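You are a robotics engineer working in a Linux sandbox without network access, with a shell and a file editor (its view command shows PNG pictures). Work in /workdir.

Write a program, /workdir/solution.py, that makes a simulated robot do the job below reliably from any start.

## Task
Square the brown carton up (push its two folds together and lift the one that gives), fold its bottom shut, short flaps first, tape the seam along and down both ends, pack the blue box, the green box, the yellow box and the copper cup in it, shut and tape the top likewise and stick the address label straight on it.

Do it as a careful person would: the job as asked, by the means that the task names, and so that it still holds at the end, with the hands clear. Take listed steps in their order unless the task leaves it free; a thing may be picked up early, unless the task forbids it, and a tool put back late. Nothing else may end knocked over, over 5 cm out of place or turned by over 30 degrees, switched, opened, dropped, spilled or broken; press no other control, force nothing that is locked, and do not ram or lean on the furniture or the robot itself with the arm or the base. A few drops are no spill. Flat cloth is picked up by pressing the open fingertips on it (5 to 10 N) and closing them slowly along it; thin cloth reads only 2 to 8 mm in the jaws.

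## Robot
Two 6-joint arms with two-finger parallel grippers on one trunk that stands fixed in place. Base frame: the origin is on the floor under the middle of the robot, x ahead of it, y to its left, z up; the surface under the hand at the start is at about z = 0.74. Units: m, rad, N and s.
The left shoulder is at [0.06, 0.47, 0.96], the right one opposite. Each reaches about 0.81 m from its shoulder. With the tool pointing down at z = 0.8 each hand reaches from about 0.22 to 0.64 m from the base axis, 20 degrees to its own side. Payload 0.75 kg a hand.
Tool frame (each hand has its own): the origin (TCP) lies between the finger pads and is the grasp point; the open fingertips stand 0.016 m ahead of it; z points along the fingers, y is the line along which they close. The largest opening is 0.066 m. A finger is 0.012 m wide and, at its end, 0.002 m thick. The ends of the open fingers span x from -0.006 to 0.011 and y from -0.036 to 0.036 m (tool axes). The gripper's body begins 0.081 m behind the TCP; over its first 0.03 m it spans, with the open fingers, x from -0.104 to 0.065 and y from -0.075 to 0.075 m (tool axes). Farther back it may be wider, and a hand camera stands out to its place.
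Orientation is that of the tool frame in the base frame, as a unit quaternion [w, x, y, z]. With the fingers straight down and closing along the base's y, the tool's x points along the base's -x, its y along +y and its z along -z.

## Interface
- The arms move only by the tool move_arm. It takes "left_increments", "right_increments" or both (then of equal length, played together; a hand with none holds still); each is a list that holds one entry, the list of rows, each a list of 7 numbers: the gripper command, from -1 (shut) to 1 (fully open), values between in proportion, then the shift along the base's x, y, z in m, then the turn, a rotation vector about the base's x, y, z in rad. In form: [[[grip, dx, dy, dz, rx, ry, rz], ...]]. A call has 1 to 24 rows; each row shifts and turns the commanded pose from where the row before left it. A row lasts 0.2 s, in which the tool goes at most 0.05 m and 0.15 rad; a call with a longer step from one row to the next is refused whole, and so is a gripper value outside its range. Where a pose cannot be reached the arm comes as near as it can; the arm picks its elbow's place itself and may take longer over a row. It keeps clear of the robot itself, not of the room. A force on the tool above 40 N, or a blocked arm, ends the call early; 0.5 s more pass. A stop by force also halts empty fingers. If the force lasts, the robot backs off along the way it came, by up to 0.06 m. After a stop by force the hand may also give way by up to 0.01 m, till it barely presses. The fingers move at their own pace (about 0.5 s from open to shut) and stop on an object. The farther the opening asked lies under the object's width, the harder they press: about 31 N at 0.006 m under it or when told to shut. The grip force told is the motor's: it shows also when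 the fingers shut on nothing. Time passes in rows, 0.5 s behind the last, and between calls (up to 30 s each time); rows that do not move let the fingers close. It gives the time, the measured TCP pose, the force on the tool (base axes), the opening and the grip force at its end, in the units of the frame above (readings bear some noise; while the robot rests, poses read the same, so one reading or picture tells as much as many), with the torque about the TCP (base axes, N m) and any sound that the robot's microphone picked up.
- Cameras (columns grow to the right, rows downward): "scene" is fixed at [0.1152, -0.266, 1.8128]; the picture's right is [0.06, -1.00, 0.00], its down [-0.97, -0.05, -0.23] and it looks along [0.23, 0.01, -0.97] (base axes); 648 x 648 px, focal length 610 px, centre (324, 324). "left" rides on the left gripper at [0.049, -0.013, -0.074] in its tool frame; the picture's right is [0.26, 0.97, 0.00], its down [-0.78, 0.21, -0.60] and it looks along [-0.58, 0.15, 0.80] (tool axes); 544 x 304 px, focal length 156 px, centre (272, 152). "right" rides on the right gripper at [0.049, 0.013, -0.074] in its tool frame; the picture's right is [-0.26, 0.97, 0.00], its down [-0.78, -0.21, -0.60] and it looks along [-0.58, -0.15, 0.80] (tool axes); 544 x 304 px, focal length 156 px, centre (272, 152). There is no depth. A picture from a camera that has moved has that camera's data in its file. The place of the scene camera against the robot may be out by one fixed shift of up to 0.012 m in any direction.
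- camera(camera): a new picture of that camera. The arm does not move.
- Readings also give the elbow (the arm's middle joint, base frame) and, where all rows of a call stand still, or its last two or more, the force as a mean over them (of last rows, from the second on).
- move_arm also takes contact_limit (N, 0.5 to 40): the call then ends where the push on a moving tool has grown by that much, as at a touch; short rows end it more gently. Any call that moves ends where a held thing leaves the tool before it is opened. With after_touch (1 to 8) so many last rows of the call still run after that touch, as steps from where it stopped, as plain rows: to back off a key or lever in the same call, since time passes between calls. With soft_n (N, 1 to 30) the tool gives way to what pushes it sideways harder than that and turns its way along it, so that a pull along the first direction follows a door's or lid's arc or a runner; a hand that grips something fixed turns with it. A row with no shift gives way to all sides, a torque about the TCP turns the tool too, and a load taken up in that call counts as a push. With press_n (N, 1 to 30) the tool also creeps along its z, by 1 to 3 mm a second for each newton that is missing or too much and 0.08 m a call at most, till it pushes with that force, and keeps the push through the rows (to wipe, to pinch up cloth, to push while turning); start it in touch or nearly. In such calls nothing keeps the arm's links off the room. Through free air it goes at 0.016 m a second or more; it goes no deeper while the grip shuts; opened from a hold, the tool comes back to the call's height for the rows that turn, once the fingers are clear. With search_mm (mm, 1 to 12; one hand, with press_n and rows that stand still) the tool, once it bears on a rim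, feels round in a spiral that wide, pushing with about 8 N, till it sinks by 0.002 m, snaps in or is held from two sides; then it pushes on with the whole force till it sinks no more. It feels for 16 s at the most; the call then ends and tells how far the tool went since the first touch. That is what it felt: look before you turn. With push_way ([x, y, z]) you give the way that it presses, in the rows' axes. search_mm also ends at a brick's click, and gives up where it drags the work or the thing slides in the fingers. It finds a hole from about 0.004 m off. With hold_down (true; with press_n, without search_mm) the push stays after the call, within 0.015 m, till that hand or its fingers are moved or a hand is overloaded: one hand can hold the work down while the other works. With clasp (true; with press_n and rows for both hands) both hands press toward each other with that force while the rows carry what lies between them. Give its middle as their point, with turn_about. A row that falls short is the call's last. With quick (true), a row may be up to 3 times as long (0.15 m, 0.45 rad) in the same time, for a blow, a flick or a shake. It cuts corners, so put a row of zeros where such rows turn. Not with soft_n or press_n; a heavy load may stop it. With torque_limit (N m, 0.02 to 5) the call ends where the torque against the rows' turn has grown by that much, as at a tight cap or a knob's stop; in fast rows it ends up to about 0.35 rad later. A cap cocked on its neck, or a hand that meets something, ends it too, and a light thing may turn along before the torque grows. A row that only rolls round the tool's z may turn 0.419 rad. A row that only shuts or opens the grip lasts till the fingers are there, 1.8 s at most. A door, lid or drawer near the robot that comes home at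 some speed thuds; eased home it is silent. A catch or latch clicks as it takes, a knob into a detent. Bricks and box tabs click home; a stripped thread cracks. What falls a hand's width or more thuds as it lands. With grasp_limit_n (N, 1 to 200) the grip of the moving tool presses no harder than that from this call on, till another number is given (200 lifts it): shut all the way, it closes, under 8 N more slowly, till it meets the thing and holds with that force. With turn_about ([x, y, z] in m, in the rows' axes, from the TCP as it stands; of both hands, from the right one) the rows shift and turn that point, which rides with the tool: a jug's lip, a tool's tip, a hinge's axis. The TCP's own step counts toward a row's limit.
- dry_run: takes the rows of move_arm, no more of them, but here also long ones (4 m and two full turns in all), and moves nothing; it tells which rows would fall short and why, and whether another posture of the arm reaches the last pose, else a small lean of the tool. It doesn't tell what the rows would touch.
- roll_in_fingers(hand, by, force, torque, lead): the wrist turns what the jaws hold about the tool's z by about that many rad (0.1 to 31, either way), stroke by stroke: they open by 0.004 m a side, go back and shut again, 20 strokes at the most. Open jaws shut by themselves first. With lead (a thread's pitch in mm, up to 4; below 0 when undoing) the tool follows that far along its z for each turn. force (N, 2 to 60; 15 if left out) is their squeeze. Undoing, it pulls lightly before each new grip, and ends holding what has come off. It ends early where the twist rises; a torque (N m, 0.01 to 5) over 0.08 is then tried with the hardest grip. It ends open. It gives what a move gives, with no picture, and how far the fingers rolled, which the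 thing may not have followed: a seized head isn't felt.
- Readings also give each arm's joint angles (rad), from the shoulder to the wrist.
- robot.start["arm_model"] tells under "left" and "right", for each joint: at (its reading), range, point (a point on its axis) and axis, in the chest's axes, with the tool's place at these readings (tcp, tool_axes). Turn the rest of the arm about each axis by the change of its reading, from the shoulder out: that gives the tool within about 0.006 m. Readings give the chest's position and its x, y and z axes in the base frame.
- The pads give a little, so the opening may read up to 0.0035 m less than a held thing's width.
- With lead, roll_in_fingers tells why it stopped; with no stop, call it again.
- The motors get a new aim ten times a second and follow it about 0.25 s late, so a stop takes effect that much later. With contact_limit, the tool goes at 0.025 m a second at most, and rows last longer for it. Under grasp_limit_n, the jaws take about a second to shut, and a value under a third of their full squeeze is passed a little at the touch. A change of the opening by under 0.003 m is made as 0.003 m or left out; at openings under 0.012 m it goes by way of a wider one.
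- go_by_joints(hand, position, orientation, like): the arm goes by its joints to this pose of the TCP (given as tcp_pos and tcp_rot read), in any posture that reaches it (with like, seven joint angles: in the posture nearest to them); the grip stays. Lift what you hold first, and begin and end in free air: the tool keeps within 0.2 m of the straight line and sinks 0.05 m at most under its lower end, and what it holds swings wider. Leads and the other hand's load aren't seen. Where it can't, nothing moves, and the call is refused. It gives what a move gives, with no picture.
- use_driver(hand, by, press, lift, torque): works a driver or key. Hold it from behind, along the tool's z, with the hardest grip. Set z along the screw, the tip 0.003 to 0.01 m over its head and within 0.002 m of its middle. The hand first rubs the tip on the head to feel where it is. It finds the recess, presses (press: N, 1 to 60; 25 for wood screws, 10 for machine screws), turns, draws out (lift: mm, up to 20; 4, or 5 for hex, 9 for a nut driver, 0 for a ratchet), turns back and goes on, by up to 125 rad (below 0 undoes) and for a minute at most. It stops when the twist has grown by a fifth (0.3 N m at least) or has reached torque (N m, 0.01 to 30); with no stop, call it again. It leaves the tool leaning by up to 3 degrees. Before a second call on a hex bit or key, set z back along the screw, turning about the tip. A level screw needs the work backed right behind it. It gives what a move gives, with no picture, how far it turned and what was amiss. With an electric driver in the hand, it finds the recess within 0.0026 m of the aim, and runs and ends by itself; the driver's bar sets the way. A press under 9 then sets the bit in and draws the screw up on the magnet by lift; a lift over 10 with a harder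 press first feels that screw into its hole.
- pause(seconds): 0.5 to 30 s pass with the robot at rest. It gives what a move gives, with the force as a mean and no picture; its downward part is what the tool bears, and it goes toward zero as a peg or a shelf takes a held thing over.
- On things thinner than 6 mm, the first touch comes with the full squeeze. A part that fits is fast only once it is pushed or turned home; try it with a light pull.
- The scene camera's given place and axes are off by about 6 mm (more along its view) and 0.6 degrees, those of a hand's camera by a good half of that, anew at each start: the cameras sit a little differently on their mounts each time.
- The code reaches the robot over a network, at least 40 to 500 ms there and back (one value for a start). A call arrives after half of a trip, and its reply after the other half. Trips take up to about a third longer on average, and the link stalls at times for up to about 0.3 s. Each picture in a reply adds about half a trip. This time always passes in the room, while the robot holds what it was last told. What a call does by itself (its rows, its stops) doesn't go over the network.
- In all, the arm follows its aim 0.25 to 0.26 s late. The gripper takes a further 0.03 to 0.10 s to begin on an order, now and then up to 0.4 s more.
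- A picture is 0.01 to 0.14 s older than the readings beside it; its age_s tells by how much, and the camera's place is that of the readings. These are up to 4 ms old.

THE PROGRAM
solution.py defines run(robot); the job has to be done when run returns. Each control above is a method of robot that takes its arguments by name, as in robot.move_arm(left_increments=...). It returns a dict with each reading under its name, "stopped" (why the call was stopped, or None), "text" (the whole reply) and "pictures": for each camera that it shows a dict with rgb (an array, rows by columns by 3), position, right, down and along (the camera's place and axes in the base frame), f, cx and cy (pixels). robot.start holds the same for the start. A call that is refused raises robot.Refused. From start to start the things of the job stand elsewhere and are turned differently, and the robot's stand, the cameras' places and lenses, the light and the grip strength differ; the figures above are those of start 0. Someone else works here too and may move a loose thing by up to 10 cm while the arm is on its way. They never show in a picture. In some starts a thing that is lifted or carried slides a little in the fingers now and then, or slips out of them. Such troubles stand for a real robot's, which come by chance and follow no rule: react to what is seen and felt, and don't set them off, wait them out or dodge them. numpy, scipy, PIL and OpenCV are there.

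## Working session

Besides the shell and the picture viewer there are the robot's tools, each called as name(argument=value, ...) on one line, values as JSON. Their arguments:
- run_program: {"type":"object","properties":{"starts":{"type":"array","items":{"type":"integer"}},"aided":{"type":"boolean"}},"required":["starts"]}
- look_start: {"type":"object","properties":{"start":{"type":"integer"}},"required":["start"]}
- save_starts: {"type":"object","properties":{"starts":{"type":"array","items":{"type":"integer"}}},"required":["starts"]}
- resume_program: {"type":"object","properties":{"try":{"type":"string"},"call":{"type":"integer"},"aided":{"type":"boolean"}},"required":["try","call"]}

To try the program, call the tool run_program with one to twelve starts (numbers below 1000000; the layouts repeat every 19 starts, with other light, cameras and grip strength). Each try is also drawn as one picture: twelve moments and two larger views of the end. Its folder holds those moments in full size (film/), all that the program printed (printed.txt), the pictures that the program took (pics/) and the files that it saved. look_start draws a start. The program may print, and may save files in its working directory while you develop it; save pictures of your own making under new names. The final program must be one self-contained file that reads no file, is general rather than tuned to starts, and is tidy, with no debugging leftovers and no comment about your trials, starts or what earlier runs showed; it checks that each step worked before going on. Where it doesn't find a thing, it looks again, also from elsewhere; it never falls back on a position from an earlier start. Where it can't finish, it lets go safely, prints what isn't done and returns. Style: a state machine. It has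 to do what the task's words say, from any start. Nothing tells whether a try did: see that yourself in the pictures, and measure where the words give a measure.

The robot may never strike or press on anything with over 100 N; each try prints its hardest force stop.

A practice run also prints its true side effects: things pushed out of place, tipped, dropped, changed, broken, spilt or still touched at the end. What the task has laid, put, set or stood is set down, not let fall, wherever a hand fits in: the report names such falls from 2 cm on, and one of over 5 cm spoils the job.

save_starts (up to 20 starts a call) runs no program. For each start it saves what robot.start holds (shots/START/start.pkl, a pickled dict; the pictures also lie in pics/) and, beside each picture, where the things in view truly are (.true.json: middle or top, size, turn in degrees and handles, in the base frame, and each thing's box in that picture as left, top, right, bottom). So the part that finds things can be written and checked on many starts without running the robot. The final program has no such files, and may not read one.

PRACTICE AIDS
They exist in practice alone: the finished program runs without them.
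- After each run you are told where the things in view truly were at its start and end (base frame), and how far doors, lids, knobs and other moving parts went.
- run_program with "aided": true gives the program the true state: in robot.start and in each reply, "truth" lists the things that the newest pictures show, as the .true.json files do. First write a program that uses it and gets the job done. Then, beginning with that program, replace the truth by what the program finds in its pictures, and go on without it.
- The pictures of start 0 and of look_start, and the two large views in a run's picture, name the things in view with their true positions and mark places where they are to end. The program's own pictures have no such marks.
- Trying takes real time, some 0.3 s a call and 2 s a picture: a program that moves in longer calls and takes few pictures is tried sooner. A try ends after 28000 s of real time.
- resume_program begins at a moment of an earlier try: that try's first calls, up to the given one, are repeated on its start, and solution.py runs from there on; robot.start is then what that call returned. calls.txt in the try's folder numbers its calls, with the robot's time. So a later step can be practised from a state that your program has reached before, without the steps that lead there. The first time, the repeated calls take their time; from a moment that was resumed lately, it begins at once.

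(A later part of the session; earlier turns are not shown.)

```bash
cd /workdir; cat src/65_taping.py src/90_job.py
```

```text
# ---------------------------------------------------------------- taping

GUN_GRIP = pose((-0.092, HANDLE[1], 0.006), axes(-Z, x=X))
GUN_PIVOT = vec(0.003, 0, 0.013)
GUN_NOSE = vec(0.1535, 0, -0.029)
GUN_OPENING, BRACE_OPENING = 0.05, 0.03
# The gun swings nose down between the fingers, by this much when it is right for taping.
GUN_SWING = rad(46)
GUN_BALLS = np.array([(x, HANDLE[1], 0, 0.016) for x in (-0.14, -0.11, -0.08, -0.05)]
                     + [(*ROLL + heading(angle) * 0.026, 0.034) for angle in rad(range(0, 360, 45))]
                     + [(0.11, -0.03, 0, 0.03)] + [(*ROLLER + Z * z, 0.015) for z in (-0.015, 0.015)])
# Places of the roller: along the seam, over it, and how far the gun leans the way it goes.
WALL_LEAN, END_LEAN, TAB = -25, 72, 0.04
ON_WALL, ON_TOP = HALF_LENGTH + 0.012, CARD / 2 + 0.012
UP_THE_WALL = [(ON_WALL + 0.015, 0.05, -10), (ON_WALL, -TAB - 0.008, WALL_LEAN), (ON_WALL, -0.004, WALL_LEAN)]
ONTO_THE_TOP = (ON_WALL + 0.006, 0.035, -22)
ALONG_THE_TOP = [(along, ON_TOP, -5) for along in np.linspace(0.106, -0.094, 8)]
OVER_THE_END = [(-0.11, 0.035, 20), (-ON_WALL - 0.01, 0.028, END_LEAN), (-ON_WALL - 0.01, 0.012, END_LEAN)]
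ONTO_THE_WALL = [(-ON_WALL, height, END_LEAN) for height in (0, -0.007, -0.014)]
DOWN_THE_WALL = (-ON_WALL, -TAB - 0.015, END_LEAN - 7)
CUT_OFF = [(-ON_WALL - 0.025, -0.035, 45), (-ON_WALL - 0.045, 0.055, 20), (-0.1, 0.08, 0)]
# The roller's push; how far it may stray from its aim; its aims beside the seam, should the tape not take.
ROLLING, OFF_SEAM, ASIDES = 8, 0.008, (0.009, -0.009, 0)


def gun_in_hand(swing):
    return swung(np.linalg.inv(GUN_GRIP), GUN_PIVOT, -Y * swing)


ANY_HOLD = [gun_in_hand(swing) for swing in rad(range(30, 111, 10))]


def gun_balls(hold):
    return np.column_stack([apply(hold, GUN_BALLS[:, :3]), GUN_BALLS[:, 3]])


def roller_pose(frame, hold, along, height, lean):
    """The tool pose that has the roller at a place in the seam's frame."""
    R = turn(-Y * rad(lean)) @ axes(-Y, x=-Z)
    return frame @ pose(vec(along, 0, height) - R @ ROLLER, R) @ np.linalg.inv(hold)


def plan_gun(arm, gun, solids):
    """How the hand takes the gun by its handle and raises it, its nose on the table till it hangs."""
    paths, costs = [], []
    for skew, share, lean in itertools.product(rad([0, 5, -5, 10, -10, 15, -15]), (0, 0.2, 0.4, 0.7), rad([0, 8, 16])):
        T, path = swung(gun.T, apply(gun.T, GUN_GRIP[:3, 3]), Z * skew), []
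        for rise in rad([0, 5, 15, 30, 44]):
            tool = swung(T @ GUN_GRIP, apply(T, GUN_NOSE), T[:3, 1] * rise)
            path.append(swung(tool, tool[:3, 3], T[:3, 1] * (max(lean - rise / 2, 0) - rise * (1 + share))))
        paths.append([moved(path[0], Z * 0.07), *path, moved(path[-1], Z * 0.13 - T[:3, 0] * 0.02)])
        costs.append(2 * abs(skew) + 0.3 * share + 0.5 * lean)
    return arm.choose(paths, np.array(costs), solids, GUN_OPENING, ways=(False,))


def plan_taping(body, carton, solids, lenient=False):
    """The way of the gun, and how the left hand braces the carton from the side while the gun passes."""
    frame, hold, paths, costs = carton.seam_frame, gun_in_hand(GUN_SWING), [], []
    path = [roller_pose(frame, hold, *place) for place in (
        *UP_THE_WALL, ONTO_THE_TOP, *ALONG_THE_TOP, *OVER_THE_END, ONTO_THE_WALL[0], (-ON_WALL, -TAB, END_LEAN), *CUT_OFF)]
    taping = body.right.choose([path], 0, solids, 2 * HANDLE_HALF[1], ways=(False,), load=gun_balls(hold))
    if taping is None and not lenient:
        return {body.right: None}
    passing = Solids(box for q in body.right.inverse(np.array(path[8:]), False)[0] for box in body.right.boxes(q, gun_balls(hold)))
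    for along, skew, tilt in itertools.product((-0.06, -0.035, -0.01), rad([-45, -55, -65]), rad([55, 68])):
        down = frame @ tips_at(vec(along, 0.06, 0.006), leaning(heading(skew), tilt))
        paths.append([moved(down, Z * 0.04), down])
        costs.append(0.2 * (tilt - rad(55)) + 2 * abs(along + 0.035))
    return {body.right: taping, body.left: body.left.choose(paths, np.array(costs), solids + passing.boxes, BRACE_OPENING)}


def swing_of(hold):
    return math.atan2(hold[2, 0], hold[0, 0])


def holds_gun(arm):
    return -0.005 < arm.width - 2 * HANDLE_HALF[1] < 0.01


def gun_knob(gun, arm):
    return pose_knob(gun, "T", arm.pose, (0.008, 0.002, 0.008, 0.05, 0.15, 0.05))


def watch_gun(bench, guesses=(), view=None, least=0.25):
    """How the gun sits in the right hand, as its camera shows."""
    arm, gun, fits = bench.body.right, Gun(), []
    if not holds_gun(arm):
        raise Setback("the tape gun is not between the fingers")
    view = view or bench.look(arm)
    for guess in list(guesses) or [bench.gun.hold]:
        gun.T = arm.pose @ guess
        adjust([view], [gun], [gun_knob(gun, arm)], reaches=(16, 8, 4, 3))
        fits.append((view.agreement(gun, [])[0], np.linalg.inv(arm.pose) @ gun.T))
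    share, hold = max(fits, key=lambda fit: fit[0])
    if share < least:
        raise Setback("the tape gun is not seen in the hand")
    bench.gun.hold, arm.load = hold, gun_balls(hold)
    return hold


def take_gun(bench):
    body, arm, gun = bench.body, bench.body.right, bench.gun
    for looked in (False, True):
        choice = plan_gun(arm, gun, bench.solids(gun))
        if choice is None:
            raise Setback("the tape gun is out of reach")
        body.reach(arm, choice, GUN_OPENING, bench.solids())
        if not looked:
            bench.look_closely(arm, gun, 0.03)
    body.go({arm: moved(choice.poses[1], Z * 0.035)}, fix=2, within=0.002)
    body.go({arm: choice.poses[1]}, pace=0.012, fix=2, within=0.002)
    body.grip(arm, 0)
    if not holds_gun(arm):
        raise Setback("the tape gun is not between the fingers")
    gun.home, gun.T, arm.load = gun.T if gun.home is None else gun.home, None, gun_balls(gun_in_hand(rad(75)))
    body.go({arm: list(choice.poses[2:])}, pace=0.015)
    watch_gun(bench, ANY_HOLD)


def set_swing(bench):
    """Turn the gun between the fingers to the angle for taping: the hand tilts while the carton's near wall holds the nose back."""
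    body, arm = bench.body, bench.body.right

    def beside_wall(swing, gap, height):
        hold = swung(bench.gun.hold, GUN_PIVOT, Y * (swing_of(bench.gun.hold) - swing))
        return roller_pose(bench.carton.seam_frame @ pose(Y * (GUN_NOSE[2] - HALF_WIDTH - gap)), hold, 0.06, height, 0)

    body.travel(arm, arm.inverse(beside_wall(rad(70), 0.04, 0.04), False)[0], bench.solids(), gently=True)
    swing = swing_of(watch_gun(bench, ANY_HOLD))
    bench.glance()
    body.go({arm: [beside_wall(swing, 0.03, 0.03), beside_wall(swing, 0.015, -0.025)]}, pace=0.01, spin=0.05, fix=1, within=0.003)
    wanted = GUN_SWING
    for _ in range(3):
        body.go({arm: beside_wall(wanted, 0, -0.025)}, pace=0.006, spin=0.04, fix=1, within=0.003)
        swing = swing_of(watch_gun(bench, ANY_HOLD))
        if swing < GUN_SWING + rad(3):
            break
        wanted -= min(swing - GUN_SWING, rad(6))
    body.go({arm: [beside_wall(swing, 0.02, -0.02), beside_wall(swing, 0.025, 0.05)]}, pace=0.01, spin=0.05)


def lay_gun(bench):
    """Lay the gun back where it was."""
    body, arm, gun = bench.body, bench.body.right, Gun()
    gun.T = bench.gun.home
    choice = plan_gun(arm, gun, bench.solids())
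    if choice is None:
        raise Setback("the tape gun's place is out of reach")
    body.travel(arm, choice.joints[-1], bench.solids(), gently=True)
    for _ in range(4):
        nose = (arm.pose @ watch_gun(bench, ANY_HOLD, least=0))[:3, 0]
        steep = math.atan2(-nose[2], nose @ gun.T[:3, 0])
        if steep < rad(78):
            break
        body.go({arm: swung(arm.aim, arm.tip, gun.T[:3, 1] * (rad(72) - steep))}, spin=0.04)
    for T in choice.poses[-2:0:-1]:
        body.move({arm: T}, pace=0.012, fix=1, within=0.004)
    bench.gun.T, arm.load = gun.T, NO_LOAD
    body.grip(arm, GUN_OPENING)
    body.go({arm: choice.poses[0]}, fix=1, within=0.005)


def tape_shows(view, carton, line):
    """For the points of a line in the seam's frame, whether the stronger colour of the tape is seen there."""
    points = line + np.array([-0.055, -0.008, 0.008, 0.055])[:, None, None] * Y
    colour = sample(view.hsv[..., 1], view.project(apply(carton.seam_frame, points)))
    return colour[1:3].mean(0) > np.median(colour[[0, 3]]) + 0.06


def seam_is_taped(view, carton):
    return carton.shut and tape_shows(view, carton, np.linspace((-0.104, 0, 0), (0.104, 0, 0), 27)).mean() > 0.9


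def tab_length(bench, arm):
    """How far the tape reaches down the end wall that is on the side of this arm."""
    frame, end = bench.carton.seam_frame, X * arm.sign
    view = bench.peek(arm, apply(frame, end * HALF_LENGTH - Z * 0.03), frame[:3, :3] @ end)
    bench.park(arm)
    depths = np.arange(0.008, 0.06, 0.002)
    shows = tape_shows(view, bench.carton, end * HALF_LENGTH - depths[:, None] * Z)
    return depths[0] + 0.002 * np.count_nonzero(np.cumsum(~shows) < 3)


class Strip:
    """One strip of tape, up one end wall, along the seam and down the other, laid while the left hand holds the flaps.
    The tape sticks where the roller presses on the seam, which is heard as a rip; between two such places it may span 5 cm."""

    def __init__(self, bench):
        self.bench, self.body, self.arm = bench, bench.body, bench.body.right
        self.frame = self.stray = self.height = None
        self.asides, self.aside = itertools.cycle(ASIDES), 0.0
        self.twist, self.misses = rad(9), 0

    def look(self):
        """Find the carton and the gun anew, in the same views: both give way under the roller's push."""
        bench, arm, gun = self.bench, self.arm, Gun()
        views = [bench.look(), bench.look(self.body.left), bench.look(arm)]
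        gun.T = arm.pose @ watch_gun(bench, view=views[-1])
        knobs = [pose_knob(view, "error", pose(), [0.002] * 3 + [0.01] * 3) for view in views[1:]]
        adjust(views, [gun, bench.carton], knobs + [gun_knob(gun, arm), table_knob(bench.carton), *bench.carton_knobs()], reaches=(10, 6, 4, 3))
        self.frame, bench.gun.hold = bench.carton.seam_frame, np.linalg.inv(arm.pose) @ gun.T
        _, self.stray, self.height = apply(np.linalg.inv(self.frame) @ gun.T, ROLLER) - Y * self.aside

    def at(self, place, shift=np.zeros(3)):
        return moved(roller_pose(self.frame @ pose(Y * self.aside), self.bench.gun.hold, *place), shift)

    def rips(self):
        heard, self.body.heard = self.body.heard, []
        if "snap" in heard:
            raise Setback("the tape has parted")
        return heard.count("rip")

    def try_aside(self):
        self.aside, self.misses = next(self.asides), self.misses + 1
        if self.misses > 2 * len(ASIDES):
            raise Setback("the tape does not take")

    def press(self, way, goals, wait):
        if not self.body.press(self.arm, way, ROLLING, goals, wait=wait, hold_down=True):
            raise Setback("the tape gun met something")

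    def lift(self, way):
        self.body.go({self.arm: moved(self.arm.aim, -way * 0.018)}, pace=0.006, fix=1, within=0.005)
        self.look()

    def land(self, way, place):
        """Set the roller down. If it jumps off the seam as it lands, the next attempt allows for that."""
        shift = -way * 0.008
        for attempts_left in (2, 1, 0):
            self.body.go({self.arm: self.at(place, shift)}, pace=0.005, spin=0.05, fix=2, within=0.002)
            self.press(way, [], 8)
            self.look()
            if abs(self.stray) < OFF_SEAM or not attempts_left or "snap" in self.body.heard:
                return
            shift = shift - self.frame[:3, 1] * np.clip(self.stray, -0.012, 0.012)
            self.lift(way)

    def roll(self, places):
        """Roll on along the top. Where the tape has not run for two stretches, go back and aim a little aside."""
        here = stuck = 0
        while here + 1 < len(places):
            if here - stuck > 1:
                self.try_aside()
                here, self.stray = stuck, np.inf
            if abs(self.stray) > OFF_SEAM:
                self.lift(-Z)
                self.land(-Z, places[here])
            here += 1
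            self.press(-Z, [self.at(places[here])], 2)
            self.look()
            stuck = here if self.rips() else stuck

    def twist_on(self, place):
        """The gun is too springy sideways to be pushed on the wall by a shift; the hand twists it on. True at a rip."""
        T = self.at(place)
        for twist in np.arange(self.twist, self.twist + rad(10), rad(1.5)):
            self.body.go({self.arm: swung(T, T[:3, 3], self.frame[:3, 1] * min(twist, rad(20)))}, pace=0.004, spin=0.03)
            self.body.call("pause", seconds=0.5)
            if self.rips():
                self.twist = twist + rad(1.5)
                return True
        return False

    def up_the_wall(self):
        body, arm = self.body, self.arm
        self.look()
        body.travel(arm, arm.inverse(self.at(UP_THE_WALL[0]), False)[0], self.bench.solids(), gently=True)
        self.look()
        body.heard, touching = [], False
        for place in UP_THE_WALL[1:]:
            while not (touching and self.twist_on(place)):
                if touching:
                    self.try_aside()
                body.go({arm: self.at(place, self.frame[:3, 0] * 0.012)}, pace=0.008, spin=0.05, fix=1, within=0.003)
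                self.look()
                body.go({arm: self.at(place, self.frame[:3, 0] * 0.006)}, pace=0.005, fix=2, within=0.002)
                touching = True
        body.go({arm: self.at(ONTO_THE_TOP)}, pace=0.004, spin=0.04, fix=1, within=0.004)

    def along_the_top(self):
        body, left = self.body, self.body.left
        self.look()
        self.land(-Z, ALONG_THE_TOP[0])
        self.roll(ALONG_THE_TOP[:4])
        brace = plan_taping(body, self.bench.carton, self.bench.solids(self.bench.carton), lenient=True)[left]
        if brace is None:
            raise Setback("the left hand cannot brace the carton")
        body.go({left: moved(left.aim, Z * 0.05)}, pace=0.01)
        left.opening = BRACE_OPENING
        body.go({left: brace.poses[0]}, fix=1, within=0.003)
        body.go({left: brace.poses[1]}, pace=0.01, fix=2, within=0.002)
        body.press(left, -Z, HOLDING_DOWN, wait=10, hold_down=True)
        self.look()
        self.roll(ALONG_THE_TOP[3:])

    def down_the_wall(self):
        """Pressed on the wall, the roller runs down by itself; if it does not, it has caught on the edge and is set on lower."""
        body, arm, way = self.body, self.arm, self.frame[:3, 0]
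        body.go({arm: moved(arm.aim, Z * 0.035)}, pace=0.008)
        body.go({arm: [self.at(place) for place in OVER_THE_END[:2]]}, pace=0.006, spin=0.05, fix=1, within=0.003)
        self.look()
        body.go({arm: self.at(OVER_THE_END[2])}, pace=0.006, fix=2, within=0.002)
        self.rips()
        for place in ONTO_THE_WALL:
            self.land(way, place)
            if "snap" in body.heard:
                return
            if self.height < -0.006:
                break
            self.lift(way)
        self.press(way, [self.at(DOWN_THE_WALL)], 2)

    def cut(self):
        """Draw the gun away till the tape parts on its blade."""
        body, arm = self.body, self.arm
        body.go({arm: [self.at(place) for place in CUT_OFF]}, pace=0.006, spin=0.05)
        if "snap" not in body.heard:
            body.move({arm: moved(arm.aim, Z * 0.06)}, pace=0.008)
        body.go({body.left: moved(body.left.aim, Z * 0.05)}, pace=0.01)
# ---------------------------------------------------------------- the job

STEPS = ["square the carton", "fold and tape the bottom", "pack the carton", "fold and tape the top", "stick the label on"]
MOST_VISITS, MOST_SETBACKS = 24, 25


class Job:
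    """The state machine. Each state looks, does what is still missing and names the next state."""

    def __init__(self, robot):
        self.body = Body(robot)
        self.bench = Bench(self.body)
        self.trued = self.steps_done = 0

    def run(self):
        state, visits, setbacks = "survey", Counter(), 0
        while state != "done":
            visits[state, self.steps_done] += 1
            if visits[state, self.steps_done] > MOST_VISITS or setbacks > MOST_SETBACKS:
                return self.give_up()
            try:
                state = getattr(self, state)()
            except Exception as setback:
                print(f"{state}: {setback}")
                setbacks += 1
                state = self.recover(state)
        print("The carton is packed, taped and labelled.")

    def survey(self):
        self.bench.survey()
        return "square"

    def square(self):
        bench, carton = self.bench, self.bench.carton
        bench.refresh()
        if deg(carton.angle) > RAISED:
            self.steps_done = 1
            return "fold_short"
        plan = squaring_place(bench, bench.lasting())
        if plan is None:
            raise Setback("there is no room to square the carton")
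        room = squaring_room(bench, plan)
        if store_one(bench, items_in(bench, room + [WORK_AREA]), room + [WORK_AREA]):
            return "square"
        if any(draw_nearer(bench, item) for item in bench.items if not item.round and taking_score(bench, item) < 0):
            return "square"
        if items_in(bench, room):
            plan = squaring_place(bench, bench.solids(carton))
        if plan is None:
            clear_one(bench, room)
        elif plan.place is carton.T:
            raise_walls(bench, plan)
        elif not shift_carton(bench, plan.place):
            raise Setback("the carton cannot be drawn to its place")
        return "square"

    def labelling_worth(self, carton, solids):
        shut = carton.as_if()
        shut.set_flaps(shut.short, SQUARE)
        shut.set_flaps(shut.long, SQUARE)
        return 0.3 + least_score(plan_label(self.body.left, self.bench.feeder, shut, solids))

    def sealing_worth(self, carton, solids):
        score = least_score(plan_long_flaps(self.body, carton, solids).values())
        if score > 0:
            score = min(score, least_score(plan_taping(self.body, carton, solids).values()))
        if score > 0 and carton.rigid:
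            score = min(score, max(self.labelling_worth(carton, solids), 0.3))
        return score

    def folding_worth(self, carton, solids):
        score = least_score(plan_short_flaps(self.body, carton, solids).values())
        return score if score < 0.5 else min(score, 0.5 + max(self.sealing_worth(carton, solids), 0) / 2)

    def fold_short(self):
        bench, carton = self.bench, self.bench.carton
        bench.refresh()
        if not bring(bench, UPRIGHT if carton.rigid else BOTTOM_UP, (-90, -80, -70, -54, -48, -42), self.folding_worth):
            return "fold_short"
        if not carton.rigid and abs(deg(carton.angle) - 90.5) > 4 + self.trued:
            self.trued += 1
            true_up(bench)
            return "fold_short"
        fold_short_flaps(bench, plan_short_flaps(self.body, carton, bench.lasting()))
        return "fold_long"

    def fold_long(self):
        bench, carton = self.bench, self.bench.carton
        bench.refresh()
        if carton.short[carton.upper_end, 1] < SQUARE:
            return "fold_short"
        if not bring(bench, UPRIGHT if carton.rigid else BOTTOM_UP, range(-54, -29, 4), self.sealing_worth):
            return "fold_long"
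        fold_long_flaps(bench, plan_long_flaps(self.body, carton, bench.lasting()))
        return "fetch_gun"

    def check_flaps(self):
        """Long flaps that have hardly been bent were jammed by the short ones."""
        bench = self.bench
        bench.park()
        if not bench.fit_flaps():
            bench.refresh()
        return "fold_long" if bench.carton.least_bend > rad(22) else "fold_short"

    def fetch_gun(self):
        take_gun(self.bench)
        return "tape"

    def tape(self):
        set_swing(self.bench)
        strip = Strip(self.bench)
        strip.up_the_wall()
        strip.along_the_top()
        strip.down_the_wall()
        strip.cut()
        return "return_gun"

    def return_gun(self):
        self.bench.park(self.body.left)
        lay_gun(self.bench)
        return "check_tape"

    def check_tape(self):
        bench, carton = self.bench, self.bench.carton
        bench.park()
        bench.fit_flaps()
        if not seam_is_taped(bench.refresh(), carton) or min(tab_length(bench, arm) for arm in self.body.arms) < 0.03:
            return "fold_long"
        self.steps_done += 1
        if carton.rigid:
            return "label"
        carton.rigid = True
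        return "pack"

    def packing_worth(self, carton, solids):
        if carton.T[1, 3] > PACKING_LEFTMOST:
            return -np.inf
        return least_score(plan_packing(self.body.right, item, carton, solids) for item in make_items())

    def pack(self):
        bench = self.bench
        view = bench.refresh()
        if bench.carton.way == UPRIGHT and is_packed(bench, view, bench.items[0]):
            bench.items.pop(0)
        if not bench.items:
            self.steps_done = 3
            return "fold_short"
        if bench.items[0].stuck and bench.carton.way == UPRIGHT:
            return "give_way"
        if bring(bench, UPRIGHT, range(-30, 11, 8), self.packing_worth):
            pack(bench, bench.items[0])
        return "pack"

    def give_way(self):
        """Get the carton out of the way of the hand that is to take the next item, and put that within easy reach."""
        bench, item = self.bench, self.bench.items[0]
        bench.refresh()
        if not bring(bench, UPRIGHT, range(-60, 1, 30), lambda carton, _: taking_score(bench, item, carton.boxes()), leftmost=0.05):
            return "give_way"
        if not store_one(bench, [item], [WORK_AREA]):
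            make_room(bench, item, [WORK_AREA])
        item.stuck = False
        return "pack"

    def label(self):
        bench, carton = self.bench, self.bench.carton
        bench.refresh()
        if not bring(bench, UPRIGHT, range(-60, -29, 10), self.labelling_worth):
            return "label"
        taking, laying = plan_label(self.body.left, bench.feeder, carton, bench.solids(carton))
        take_label(bench, taking)
        lay_label(bench, laying)
        return "press_label"

    def press_label(self):
        bench = self.bench
        view = bench.refresh()
        bench.label.T = label_place(bench.carton)
        if not bench.refine(bench.label, view):
            return "label"
        press_label(bench)
        return "finish"

    def finish(self):
        bench, gun = self.bench, self.bench.gun
        bench.refresh()
        if np.linalg.norm((gun.T - gun.home)[:3, 3]) < 0.035 and abs(wrap(bearing(gun.T[:3, 0]) - bearing(gun.home[:3, 0]))) < rad(22):
            return "done"
        take_gun(bench)
        lay_gun(bench)
        return "finish"

    def recover(self, state):
        """Free the hands after a setback, and name the state to go on with."""
        body, bench = self.body, self.bench
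        with_gun = bench.gun.T is None and bench.gun.home is not None and holds_gun(body.right)
        if with_gun and state == "tape":
                body.back_off(body.right)
        if bench.gun.T is None and not with_gun:
            bench.gun.T = bench.gun.home
        for arm in body.arms:
                let_go(bench, arm, keep=with_gun and arm is body.right)
        if with_gun and state != "finish":
            return "return_gun"
        if with_gun:
                lay_gun(bench)
        return {"fold_long": "check_flaps", "fetch_gun": "check_flaps", "tape": "check_flaps",
                "return_gun": "check_tape", "label": "press_label"}.get(state, state)

    def give_up(self):
            if self.recover("return_gun") == "return_gun":
                self.return_gun()
            self.bench.park()
        print("Not done:", "; ".join(STEPS[self.steps_done:]))


def run(robot):
    Job(robot).run()
```

```bash
cd /workdir; ls runs | tail -15; ls runs/171_start133 | head -50; grep -n "clasp" runs/171_start133/log.txt | head -60
```

```text
168_start129
169_start116
170_start128
171_start133
171_start137
171_start139
171_start140
171_start142
171_start144
171_start145
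171_start146
171_start148
171_start149
171_start150
171_start151
calls.txt
ck_0.pkl
ck_126.pkl
ck_156.pkl
ck_172.pkl
ck_233.pkl
ck_323.pkl
ck_326.pkl
ck_361.pkl
ck_400.pkl
ck_431.pkl
ck_496.pkl
ck_509.pkl
ck_635.pkl
ck_656.pkl
ck_674.pkl
ck_701.pkl
ck_747.pkl
ck_789.pkl
ck_830.pkl
ck_870.pkl
ck_913.pkl
ck_949.pkl
ck_97.pkl
ck_sb224.pkl
ck_sb739.pkl
ck_sb780.pkl
ck_sb821.pkl
ck_sb861.pkl
ck_sb904.pkl
ck_sb948.pkl
film
film.png
log.txt
p_end.pkl
p_end.png
p_sb224.pkl
p_sb224.png
p_sb739.pkl
p_sb739.png
p_sb780.pkl
p_sb780.png
p_sb821.pkl
p_sb821.png
p_sb861.pkl
p_sb861.png
p_sb904.pkl
p_sb904.png
p_sb948.pkl
p_sb948.png
76:  > 705 clasp_and_lead
77:    clasp 7:20/-27 7:21/-25
78:  SETBACK 739 the hands are held back ['pack', 'bring', 'lay_on_side', 'g', 'led', 'clasp_and_lead', 'clasp', 'clasp']
81:  > 753 clasp_and_lead
83:    clasp 5:24/-31
84:  SETBACK 780 the hands are held back ['pack', 'bring', 'lay_on_side', 'g', 'led', 'clasp_and_lead', 'clasp', 'clasp']
87:  > 795 clasp_and_lead
89:    clasp 5:25/-31 1:39/-32
90:  SETBACK 821 the hands are held back ['pack', 'bring', 'lay_on_side', 'g', 'led', 'clasp_and_lead', 'clasp', 'clasp']
93:  > 836 clasp_and_lead
95:    clasp 5:30/-32
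96:  SETBACK 861 the hands are held back ['pack', 'bring', 'lay_on_side', 'g', 'led', 'clasp_and_lead', 'clasp', 'clasp']
99:  > 878 clasp_and_lead
101:    clasp 5:28/-32
102:  SETBACK 904 the hands are held back ['pack', 'bring', 'lay_on_side', 'g', 'led', 'clasp_and_lead', 'clasp', 'clasp']
105:  > 921 clasp_and_lead
107:    clasp 7:5/-30
108:  SETBACK 948 a move was stopped ['pack', 'bring', 'lay_on_side', 'g', 'led', 'clasp_and_lead', 'clasp', 'clasp', 'go']
```

```bash
cd /workdir; sed -n 60,125p runs/171_start133/log.txt | cut -c1-250; sed -n 700,742p runs/171_start133/calls.txt | cut -c1-200; grep -n "def clasp_log" -A40 dev/h.py | head -90
```

```text
   look 624 -126,-13,14 ln74 tl-1 sw49 true y -12 (c -3,-1,0) aside 0
    627 ['heard: rip']
   look 630 -125,3,-14 ln72 tl-0 sw49 true y 8 (c -1,4,2) aside 0
    631 ['heard: rip']
    633 ['heard: snap']
635 return_gun
656 check_tape
    660 seen C(372,-229) y-39 r0 a87/88 s90,90,0,0 l90,90,2,1 [kb90 fb90 lb90 rb90] err cart(-1,2;-0)
   tape 0 scene ###########################
   tape 0 left ###################.......
   tape 1 right #################.........
674 pack
    675 seen C(372,-229) y-39 r0 a87/88 s90,90,0,0 l90,90,1,1 [kb90 fb90 lb90 rb90] err cart(-1,2;-0)
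  > 675 take left copper cup
701 pack
    705 seen C(372,-229) y-39 r0 a87/88 s90,90,0,0 l90,90,-0,1 [kb90 fb90 lb90 rb90] err cart(-1,2;-0)
  > 705 clasp_and_lead
    clasp 7:20/-27 7:21/-25
  SETBACK 739 the hands are held back ['pack', 'bring', 'lay_on_side', 'g', 'led', 'clasp_and_lead', 'clasp', 'clasp']
747 pack
    753 seen C(367,-236) y-37 r0 a87/87 s90,90,0,0 l90,90,-2,1 [kb90 fb90 lb90 rb90] err cart(-1,1;0)
  > 753 clasp_and_lead
  ! 780 move_arm stopped in row 5 (left hand): the arm was blocked (hand on something outside); the command []
    clasp 5:24/-31
  SETBACK 780 the hands are held back ['pack', 'bring', 'lay_on_side', 'g', 'led', 'clasp_and_lead', 'clasp', 'clasp']
789 pack
    795 seen C(371,-239) y-37 r0 a87/87 s90,90,0,0 l90,90,-3,0 [kb90 fb90 lb90 rb90] err cart(-2,2;0)
  > 795 clasp_and_lead
  ! 821 move_arm stopped in row 3 (left hand): the force on the tool passed its limit at 40 N (the readings []
    clasp 5:25/-31 1:39/-32
  SETBACK 821 the hands are held back ['pack', 'bring', 'lay_on_side', 'g', 'led', 'clasp_and_lead', 'clasp', 'clasp']
830 pack
    836 seen C(366,-233) y-34 r0 a87/87 s90,90,0,0 l90,90,-4,0 [kb90 fb90 lb90 rb90] err cart(-1,1;0)
  > 836 clasp_and_lead
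  ! 861 move_arm stopped in row 5 (left hand): the force on the tool passed its limit at 40 N (the readings []
    clasp 5:30/-32
  SETBACK 861 the hands are held back ['pack', 'bring', 'lay_on_side', 'g', 'led', 'clasp_and_lead', 'clasp', 'clasp']
870 pack
    878 seen C(371,-235) y-33 r0 a87/87 s90,90,0,0 l90,90,-3,0 [kb90 fb90 lb90 rb90] err cart(-1,2;-0)
  > 878 clasp_and_lead
  ! 904 move_arm stopped in row 5 (left hand): the force on the tool passed its limit at 40 N (the readings []
    clasp 5:28/-32
  SETBACK 904 the hands are held back ['pack', 'bring', 'lay_on_side', 'g', 'led', 'clasp_and_lead', 'clasp', 'clasp']
913 pack
    921 seen C(374,-239) y-33 r0 a87/87 s90,90,0,0 l90,90,-4,-0 [kb89 fb90 lb90 rb90] err cart(-1,2;0)
  > 921 clasp_and_lead
  ! 947 move_arm stopped in row 5 (left hand): the force on the tool passed its limit at 40 N (the readings []
    clasp 7:5/-30
  SETBACK 948 a move was stopped ['pack', 'bring', 'lay_on_side', 'g', 'led', 'clasp_and_lead', 'clasp', 'clasp', 'go']
949 END pack cart(0,13;-6) labe(0,3;1) tape(-1,1;1) blue(0,3;-0) gree(-1,4;0) yell(0,2;0) copp(1,5;27) leaf(3,-4;-3)
950  address(525,78,815)y-94t0 blue(393,156,756)y113t0 copper(435,273,761)y153t0 green(269,202,754)y120t0 yellow(340,276,752)y0t0
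real 1374 s
700 1092.5 s move_arm
701 1093.5 s move_arm
702 1094.9 s go_by_joints
703 1096.3 s go_by_joints
704 1097.6 s go_by_joints
705 1097.9 s camera
706 1108.8 s move_arm
707 1110.0 s go_by_joints
708 1111.7 s go_by_joints
709 1113.3 s go_by_joints
710 1115.0 s go_by_joints
711 1116.7 s go_by_joints
712 1117.9 s go_by_joints
713 1118.9 s move_arm
714 1120.0 s move_arm
715 1121.3 s move_arm
716 1123.3 s go_by_joints
717 1125.3 s go_by_joints
718 1126.2 s move_arm
719 1127.2 s move_arm
720 1127.5 s camera
721 1129.1 s move_arm
722 1130.1 s move_arm
723 1131.5 s move_arm
724 1133.8 s move_arm
725 1135.6 s move_arm
726 1137.6 s move_arm
727 1139.9 s move_arm
728 1141.8 s move_arm
729 1143.5 s move_arm
730 1144.7 s move_arm
731 1145.7 s move_arm
732 1147.5 s move_arm
733 1148.9 s move_arm
734 1150.9 s move_arm
735 1152.9 s move_arm
736 1154.3 s move_arm
737 1155.7 s move_arm
738 1157.6 s move_arm
739 1160.2 s move_arm
740 1160.9 s camera
741 1162.7 s move_arm
742 1164.1 s move_arm
247:def clasp_log(j,stop=True):
248-    b=j.body; cl=Body.clasp; lead=J.clasp_and_lead
249-    def clasp(s,goals,*a):
250-        n=s.robot.n
251-        try: cl(s,goals,*a)
252-        finally:
253-            k=s.robot.n-n; ax=unit(s.left.tip-s.right.tip); shot(s); c=s.robot.truth['brown carton']; mid=(s.left.tip+s.right.tip)/2
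254-            log(n,k,*[f"{x.side[0]} e{1e3*np.linalg.norm(np.cross((x.pose-goals[x])[:3,3],ax)):.0f} F{x.force@ax*-x.sign:.0f}/{np.linalg.norm(np.cross(x.force,ax)):.0f}" for x in s.arms],'gap %.0f'%(1e3*np.linalg.norm(s.left.tip-s.right.tip)),'d %.0f'%(1e3*np.linalg.norm(mid-vec(*c['centre']))),'y%.0f/%.0f t%s'%(c['yaw'],wrap(deg(bearing(ax))+90,180)-90,c['tilt']))
255-    Body.clasp=clasp
256-    def traced(bench,plan,goal):
257-        log('goal',mm(goal[:2,3]),'%.0f'%deg(bearing(goal[:3,0])))
258-        try: lead(bench,plan,goal)
259-        except Setback as e: log('SETBACK',e)
260-        shot(b,'after'); log('end',mm(true_carton(b,goal.copy())[:3,3])); raise SystemExit
261-    if stop: J.clasp_and_lead=traced
262-def quiet_logs():
263-    """clasp: calls, worst forces and seen tilt; pack: true places of the items in the carton before and after each release"""
264-    cl=Body.clasp; sn=Bench.seen_near; sd=J.set_down; lead=J.clasp_and_lead; rec=[]
265-    def clasp(s,goals,*a):
266-        n=s.robot.n
267-        try: cl(s,goals,*a)
268-        finally:
269-            ax=unit(s.left.tip-s.right.tip); rec.append('%d:%.0f/%.0f'%(s.robot.n-n,max(np.linalg.norm(x.force) for x in s.arms),1e3*np.linalg.norm(s.left.tip-s.right.tip)-227))
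270-    def seen(s,T):
271-        r=sn(s,T); c=s.body.robot.truth.get('brown carton',{}); rec.append('[%.0f,%.0f,%s]'%(deg(tilt_of(T)),deg(tilt_of(r)),c.get('tilt',90)-90)); return r
272-    def led(bench,plan,path):
273-        rec.clear()
274-        try: lead(bench,plan,path)
275-        finally: log('    clasp',*rec)
276-    def where(b,tag):
277-        b.robot.truth={k:v for k,v in b.robot.truth.items() if k not in ITEMS}; shot(b,cam='right'); F=np.linalg.inv(packing_frame(W[0].carton))
278-        log('    ',tag,*[f"{k[0]}({mm(apply(F,t['centre']))};{t.get('tilt',0)})" for k,t in b.robot.truth.items() if k in ITEMS and np.abs(apply(F,t['centre'])[:2]).max()<0.11])
279-    W=[]; pk=J.pack
280-    def pack(bench,item):
281-        W[:]=[bench]
282-        def down(b,arm,it,T):
283-            if np.linalg.norm(flat(T[:3,3]-bench.carton.T[:3,3]))>0.09 or not b.robot.truth: return sd(b,arm,it,T)
284-            g=Body.grip
285-            def grip(s,*a,**k): where(s,'held F'+ff(arm.force)); g(s,*a,**k); where(s,'free')
286-            Body.grip=grip
287-            try: sd(b,arm,it,T)
```

View /workdir/runs/171_start133/p_sb739.png

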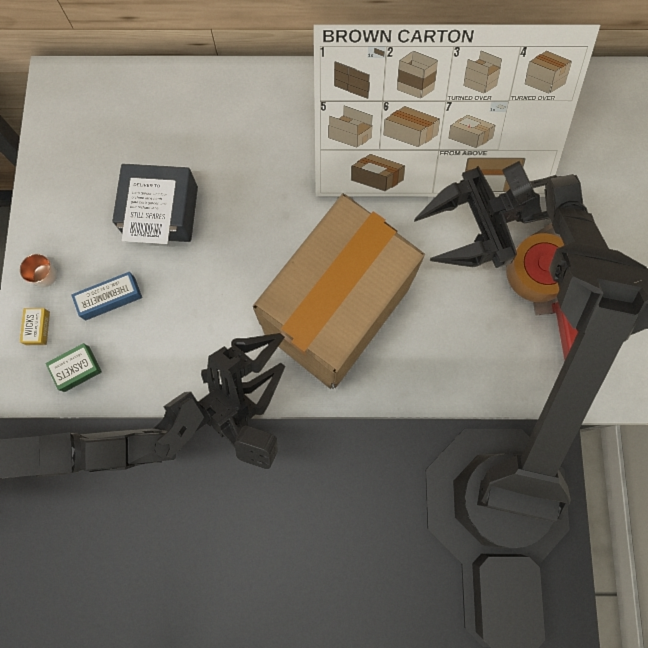

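```bash
cd /workdir; cat src/20_arm.py; cat dev/v.py | head -60
```

```text
# ---------------------------------------------------------------- arms

SIDES = ("left", "right")
FINGERTIP = vec(0.003, 0, 0.016)
FULL_OPENING = 0.066
JOINT_LOW = vec(-3.054, -1.815, 0.035, -3.054, -1.8326, -3.054)
JOINT_HIGH = vec(3.054, 1.2217, 3.1067, 3.054, 2.199, 3.054)
# Pitched farther back, the elbow would come near the trunk.
WAYPOINT_LOW = np.maximum(JOINT_LOW + 0.12, vec(-4, -1, -4, -4, -4, -4))
ELBOW, FOREARM, HAND_LENGTH = vec(0.0596, 0, 0.3), 0.3, 0.2
UPPER_ARM, ELBOW_SET = math.hypot(ELBOW[0], ELBOW[2]), math.atan2(ELBOW[0], ELBOW[2])

# The hand as balls (x, y, z, radius) in the tool frame; a finger's y counts from its pad.
FINGER_BALLS = np.array([
    (0, .002, .013, .003), (.007, .002, .013, .003), (-.002, .005, 0, .005), (.009, .005, 0, .005),
    (-.008, .011, -.02, .008), (.012, .011, -.02, .008), (-.014, .017, -.045, .011), (.017, .017, -.045, .011),
    (-.009, .017, -.065, .011), (.009, .017, -.065, .011)])
BODY_BALLS = np.array(
    [(x, y, -.086, .013) for x in (-.009, .009) for y in (-.064, -.042, -.02, 0, .02, .042, .064)]
    + [(.025, y, -.097, .006) for y in (-.07, -.035, .035, .07)]
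    + [(-.1, y, -.111, .014) for y in (-.01, .01)] + [(-.079, y, -.122, .015) for y in (-.01, .01)]
    + [(-.012, 0, -.115, .026), (-.05, 0, -.124, .014), (0, 0, -.15, .033), (0, 0, -.19, .035)])
FINGER_COUNT = 2 * len(FINGER_BALLS)
NO_LOAD = np.zeros((0, 4))
CHANCE = np.random.default_rng(1)
Choice = namedtuple("Choice", "score index poses joints")


def best_of(choices):
    return max(filter(None, choices), key=lambda choice: choice.score, default=None)


def least_score(choices):
    return min(choice.score if choice else -np.inf for choice in choices)


def about(axis, angles):
    """Rotations about the y (1) or z (2) axis."""
    R = np.zeros(np.shape(angles) + (3, 3))
    i, j = (axis + 1) % 3, (axis + 2) % 3
    R[..., axis, axis] = 1
    R[..., i, i] = R[..., j, j] = np.cos(angles)
    R[..., j, i] = np.sin(angles)
    R[..., i, j] = -np.sin(angles)
    return R


class Arm:
    """Kinematics, shape and command state of one arm. Poses are true ones, unless they are called read or told."""

    def __init__(self, side):
        self.side = side
        self.sign = 1 if side == "right" else -1
        self.base = self.read_base = pose((0.06, -0.47 * self.sign, 0.96))
        self.offsets = np.zeros(6)
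        self.home = None
        self.opening = FULL_OPENING
        self.load, self.held = NO_LOAD, None
        self.read_joints = self.read_pose = self.told = self.aim = None
        self.lead = np.zeros(6)
        self.width = self.force = self.moment = None
        self.route_failed = False

    @property
    def shoulder(self):
        return self.base[:3, 3]

    def chain(self, q):
        """Tool pose and elbow for joint angles (..., 6)."""
        q = np.asarray(q)
        upper = self.base[:3, :3] @ about(2, self.sign * q[..., 0]) @ about(1, q[..., 1])
        fore = upper @ about(1, q[..., 2])
        elbow = self.shoulder + upper @ ELBOW
        T = np.zeros(q.shape[:-1] + (4, 4))
        T[..., :3, :3] = fore @ about(2, self.sign * q[..., 3]) @ about(1, q[..., 4]) @ about(2, self.sign * q[..., 5])
        T[..., :3, 3] = elbow + FOREARM * fore[..., 2] + HAND_LENGTH * T[..., :3, 2]
        T[..., 3, 3] = 1
        return T, elbow

    def forward(self, q):
        return self.chain(q)[0]

    def reading(self, read_joints):
        """The tool pose as the robot reckons it."""
        return self.read_base @ np.linalg.inv(self.base) @ self.forward(read_joints)

    def inverse(self, T, flipped):
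        """Joint angles for poses (..., 4, 4) with the wrist bent one way or the other, and the reach to spare."""
        T = np.linalg.inv(self.base) @ T
        wrist = T[..., :3, 3] - HAND_LENGTH * T[..., :3, 2]
        reach = np.linalg.norm(wrist, axis=-1)
        bend = np.arccos(np.clip((reach ** 2 - UPPER_ARM ** 2 - FOREARM ** 2) / (2 * UPPER_ARM * FOREARM), -1, 1))
        swing = np.arctan2(wrist[..., 1], wrist[..., 0])
        pitch = (np.arctan2(np.hypot(wrist[..., 0], wrist[..., 1]), wrist[..., 2]) - ELBOW_SET
                 - np.arctan2(FOREARM * np.sin(bend), UPPER_ARM + FOREARM * np.cos(bend)))
        M = np.swapaxes(about(2, swing) @ about(1, pitch + bend + ELBOW_SET), -1, -2) @ T[..., :3, :3]
        s = -1 if flipped else 1
        q = np.stack([self.sign * swing, pitch, bend + ELBOW_SET,
                      self.sign * np.arctan2(s * M[..., 1, 2], s * M[..., 0, 2]),
                      s * np.arccos(np.clip(M[..., 2, 2], -1, 1)),
                      self.sign * np.arctan2(s * M[..., 2, 1], -s * M[..., 2, 0])], -1)
        return q, UPPER_ARM + FOREARM - reach

    def follow(self, poses, flipped):
        """Joint paths for pose paths (..., n, 4, 4), and how much room (rad) each keeps to the arm's limits."""
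        q, spare = self.inverse(poses, flipped)
        q = np.unwrap(q, axis=-2)
        read = q - self.offsets
        room = np.minimum(np.minimum(read - JOINT_LOW, JOINT_HIGH - read).min(-1), np.abs(read[..., 4]) - 0.15)
        return q, np.minimum(room, np.minimum(spare - 0.012, 0.45 - spare) * 10).min(-1)

    @property
    def joints(self):
        return self.read_joints + self.offsets

    @property
    def parked(self):
        return np.abs(self.read_joints - self.home).max() < 0.2

    @property
    def flipped(self):
        return self.read_joints[4] < 0

    def true_pose(self, read_joints, read_pose):
        return self.forward(read_joints + self.offsets) @ np.linalg.inv(self.reading(read_joints)) @ read_pose

    @property
    def pose(self):
        return self.true_pose(self.read_joints, self.read_pose)

    @property
    def tip(self):
        return apply(self.pose, FINGERTIP)

    def as_read(self, poses):
        """The poses to tell the robot so that the tool truly gets to these."""
        q, _ = self.inverse(poses, self.flipped)
        return self.reading(q - self.offsets) @ np.linalg.inv(self.forward(q)) @ poses

    def hand_balls(self, opening=None):
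        half = (self.opening if opening is None else opening) / 2
        finger = FINGER_BALLS + vec(0, half, 0, 0)
        camera = [(.052, .013 * self.sign, -.082, .013), (.032, .008 * self.sign, -.085, .006)]
        return np.vstack([finger, finger * vec(1, -1, 1, 1), BODY_BALLS, camera])

    def balls(self, q, opening=None, load=NO_LOAD):
        """Centres (..., n, 3) and radii (n) of the balls that make up hand, load and links; the fingers come first."""
        T, elbow = self.chain(q)
        hand = np.vstack([self.hand_balls(opening), load])
        centres = hand[:, :3] @ np.swapaxes(T[..., :3, :3], -1, -2) + T[..., None, :3, 3]
        wrist = T[..., :3, 3] - HAND_LENGTH * T[..., :3, 2]
        links = [wrist + (elbow - wrist) * part for part in np.linspace(0.1, 1, 7)]
        links += [elbow + (self.shoulder - elbow) * part for part in (0.25, 0.5)]
        radii = np.concatenate([hand[:, 3], np.linspace(0.036, 0.055, 7), [0.06, 0.06]])
        return np.concatenate([centres, np.stack(links, -2)], -2), radii

    def clearance(self, q, solids, opening=None, load=NO_LOAD):
        """Least distance between the arm at joint angles (..., 6) and the solids or the table; fingers may come closer."""
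        centres, radii = self.balls(q, opening, load)
        height = centres[..., 2] - TABLE
        height[..., :FINGER_COUNT] += 0.012
        return (np.minimum(solids.distance(centres), height) - radii).min(-1)

    def boxes(self, q=None, load=None):
        """Boxes round the hand and its links, for the other arm to keep clear of."""
        T, elbow = self.chain(self.joints if q is None else q)
        wrist = T[:3, 3] - HAND_LENGTH * T[:3, 2]
        half = self.opening / 2
        parts = [(pose((.003, 0, -.003)), (.013, half + .012, .019)), (pose((0, 0, -.048)), (.027, half + .027, .027)),
                 (pose((.005, 0, -.086)), (.026, .075, .014)), (pose((.045, .013 * self.sign, -.082)), (.02, .012, .012)),
                 (pose((-.07, 0, -.117)), (.045, .022, .022)), (pose((0, 0, -.16)), (.033, .033, .06))]
        parts += [(pose(ball[:3]), 0.8 * ball[3] * np.ones(3)) for ball in (self.load if load is None else load)]
        links = [(pose((a + b) / 2, axes(b - a, x=Z + 0.01 * X)), (.04, .05, np.linalg.norm(b - a) / 2 + .02))
                 for a, b in ((wrist, elbow), (elbow, self.shoulder))]
        return placed(T, parts) + links

    def rate(self, paths, solids, opening=None, ways=(False, True), load=NO_LOAD):
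        """For pose paths (m, n, 4, 4): scores up to 1 by room in the joints and clearance, and the joint paths."""
        scores, joints = np.full(len(paths), -np.inf), np.zeros(paths.shape[:2] + (6,))
        turned = np.arccos(np.clip(((paths[:, 1:, :3, :3] * paths[:, :-1, :3, :3]).sum((2, 3)) - 1) / 2, -1, 1))
        for flipped in ways:
            q, room = self.follow(paths, flipped)
            smooth = (np.abs(np.diff(q, axis=1)).max(2) - turned).max(1, initial=0) < 0.6
            able = np.flatnonzero((room > 0.08) & smooth)
            gap = self.clearance(q[able], solids, opening, load).min(1)
            score = np.where(gap > 0.004, np.minimum(np.minimum(room[able] / 0.3, gap / 0.018), 1), -np.inf)
            better = score > scores[able]
            scores[able[better]], joints[able[better]] = score[better], q[able[better]]
        return scores, joints

    def choose(self, paths, costs, solids, opening=None, ways=(False, True), load=NO_LOAD):
        """The path with the best score less cost; None if none will do."""
        if not len(paths):
            return None
        paths = np.array(paths)
        scores, joints = self.rate(paths, solids, opening, ways, load)
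        i = np.argmax(scores - costs)
        return Choice((scores - costs)[i], i, paths[i], joints[i]) if np.isfinite((scores - costs)[i]) else None

    def hand_gap(self, poses, solids, opening=None):
        """Least distance between the solids and the hand, its fingers' ends left out, at poses (..., 4, 4)."""
        hand = self.hand_balls(opening)
        hand = hand[hand[:, 2] < -0.03]
        centres = hand[:, :3] @ np.swapaxes(poses[..., :3, :3], -1, -2) + poses[..., None, :3, 3]
        return (solids.distance(centres) - hand[:, 3]).min(-1)

    def route(self, goal, solids):
        """Joint waypoints from here to the goal that keep clear of the solids, or None."""
        start = self.joints
        ends = np.minimum(self.clearance(np.array([start, goal]), solids, load=self.load) - 0.002, 0.025)

        def free(a, b):
            q = np.linspace(a, b, 2 + int(np.abs(b - a).max() / 0.04))
            away = [np.linalg.norm(self.forward(q)[:, :3, 3] - self.forward(end)[:3, 3], axis=1) for end in (start, goal)]
            need = np.minimum(np.minimum(ends[0] + 0.15 * away[0], ends[1] + 0.15 * away[1]), 0.025)
            return (self.clearance(q, solids, load=self.load) >= need).all()

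        def raised(q, height):
            return q - vec(0, height / 0.45, 0, 0, 0, 0)

        plain = [[]] + [[raised(start, a), raised(goal, b)] for a, b in ((.08, .08), (.2, .08), (.08, .2), (.2, .2), (.35, .35))]
        winding = [[raised(start + (goal - start) * part, CHANCE.uniform(0, 0.3)) + CHANCE.normal(0, 0.25, 6)
                    for part in (CHANCE.uniform(0, 0.4), CHANCE.uniform(0.6, 1))] for _ in range(150)]
        for option in winding + plain if self.route_failed else plain + winding:
            option = [np.clip(q, WAYPOINT_LOW, JOINT_HIGH - 0.12) for q in option] + [goal]
            if start[4] * goal[4] > 0 and any(q[4] * np.sign(goal[4]) < 0.2 for q in option[:-1]):
                continue
            if all(free(a, b) for a, b in zip([start] + option, option)):
                return option
        return None
from job import *
import pickle,time,sys
from PIL import Image
sys.path.insert(0,'/workdir/tools'); from mont import mont
np.set_printoptions(precision=2,suppress=True,linewidth=200)
def mm(v): return ','.join(f'{x*1000:.1f}' for x in np.ravel(v))
def draw(view,things,scale=2,reach=3,others=()):
    im=cv2.resize((view.rgb*200).clip(0,255).astype(np.uint8),None,fx=scale,fy=scale,interpolation=cv2.INTER_CUBIC)
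    for t in things:
        oth=[p for o in (*things,*others) if o is not t for p in o.parts()]
        for u in view.outline(t.parts(),oth)[2]: cv2.circle(im,tuple(np.int32((u+.5)*scale)),1,(255,0,255),-1)
        for u in view.edges(t.parts(),oth,reach).pixels: cv2.circle(im,tuple(np.int32((u+.5)*scale)),1,(0,255,0),-1)
    return im
def views_of(D):
    arms={s:Arm(s) for s in SIDES}; cams={'scene':Camera(),**{s:Camera(arms[s]) for s in SIDES}}; V=[]
    for d in D:
        for s,a in arms.items(): a.read_joints=d['q'][s]; a.read_pose=d['T'][s]; a.opening=d['w'][s]
        V.append(View(cams[d['cam']],d['P'],[ROBOT_PLATE]+[b for s,a in arms.items() if s!=d['cam'] for b in a.boxes()]))
    return arms,cams,V
def terr(t,Tt):
    n={'carton':'brown carton','tape gun':'red tape gun'}.get(t.name,t.name)
    if n not in Tt: return '-'
    off=90 if 'feeder' in n else 0
    return f"{t.name[:4]}({mm(t.T[:2,3]-Tt[n]['centre'][:2])};{deg(wrap(bearing(t.T[:3,0])-rad(Tt[n]['yaw']+off),math.pi)):.1f})"
def true_things(Tt):
    c=Tt['brown carton']; P={n:vec(*t['centre']) for n,t in Tt.items() if 'centre' in t}
    y0=rad(c['yaw']); C=Carton(angle=FLAT); C.T=resting(*c["centre"][:2],y0,ON_FRONT)
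    nm={'brown carton':C.wall(True,-1),'brown carton back wall':C.wall(True,1),'brown carton left wall':C.wall(False,-1),'brown carton right wall':C.wall(False,1)}
    for w,l,s in(('front',1,-1),('back',1,1),('left',0,-1),('right',0,1)):
        for e,en in((BOTTOM,'bottom'),(TOP,'top')): nm[f'brown carton {w} {en} flap']=C.flap(bool(l),e,s)@pose(Z*FLAP/2)
    A=np.array([(C.T@T)[:3,3] for n,T in nm.items() if n in P]); B=np.array([P[n] for n in nm if n in P])
    a,b=A-A.mean(0),B-B.mean(0); th=math.atan2(np.cross(a,b)[:,2].sum(),(a*b)[:,:2].sum())
    C.T=moved(swung(C.T,A.mean(0),Z*th),flat(B.mean(0)-A.mean(0))); C.res=apply(np.linalg.inv(C.T),B)-np.array([T[:3,3] for n,T in nm.items() if n in P])
    items=make_items()
    for i in items: i.T=i.at(*Tt[i.name]['centre'][:2],rad(Tt[i.name]['yaw']))
    F=Feeder(); t=Tt['label feeder']; F.T=F.at(*t['centre'][:2],rad(t['yaw']-90))
    G=Gun(); t=Tt['red tape gun']; G.T=G.at(*t['centre'][:2],rad(t['yaw']))
    return C,items,F,G
def mm(v): return ','.join(f'{x*1000:.0f}' for x in np.ravel(v))
def why(arm,path,solids,opening=None,load=NO_LOAD,fl=False):
    q,sp=arm.inverse(np.array(path),fl); q=np.unwrap(q,axis=0); g=arm.clearance(q,solids,opening,load)
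    print(' spare',mm(sp),'\n gap',mm(g)); [print(f' q{i+1}',','.join(f'{v:.0f}' for v in deg(q[:,i]))) for i in(3,4,5)]
def off(run,n):
    import glob,pickle
    return pickle.load(open(glob.glob(f'/workdir/runs/{run}*/ck_{n}.pkl')[0],'rb'))[0]
def vj(s,k): return pickle.load(open(f'/tmp/vj_{s}_{k}.pkl','rb'))
def desc(w): print(' '.join(f"{t.name[:4]}({mm(t.T[:2,3])};{deg(bearing(t.T[:3,0])):.0f})" for t in w.known()),'edge',mm([w.near_edge]))
def cd(c): return f"({mm(c.T[:2,3])};{deg(bearing(c.T[:3,0])):.0f};way{c.way[0]};a{deg(c.angle):.0f})"
def sb(run,n):
    import glob,pickle
    return pickle.load(open(glob.glob(f'/workdir/runs/{run}*/ck_sb{n}.pkl')[0],'rb'))
def ctruth(truth): return [(k[13:],mm(t['centre']),t.get('yaw'),t.get('tilt')) for k,t in truth.items() if k=='brown carton' or 'wall' in k]
def ff(v): return ','.join(f'{x:.0f}' for x in v)
```

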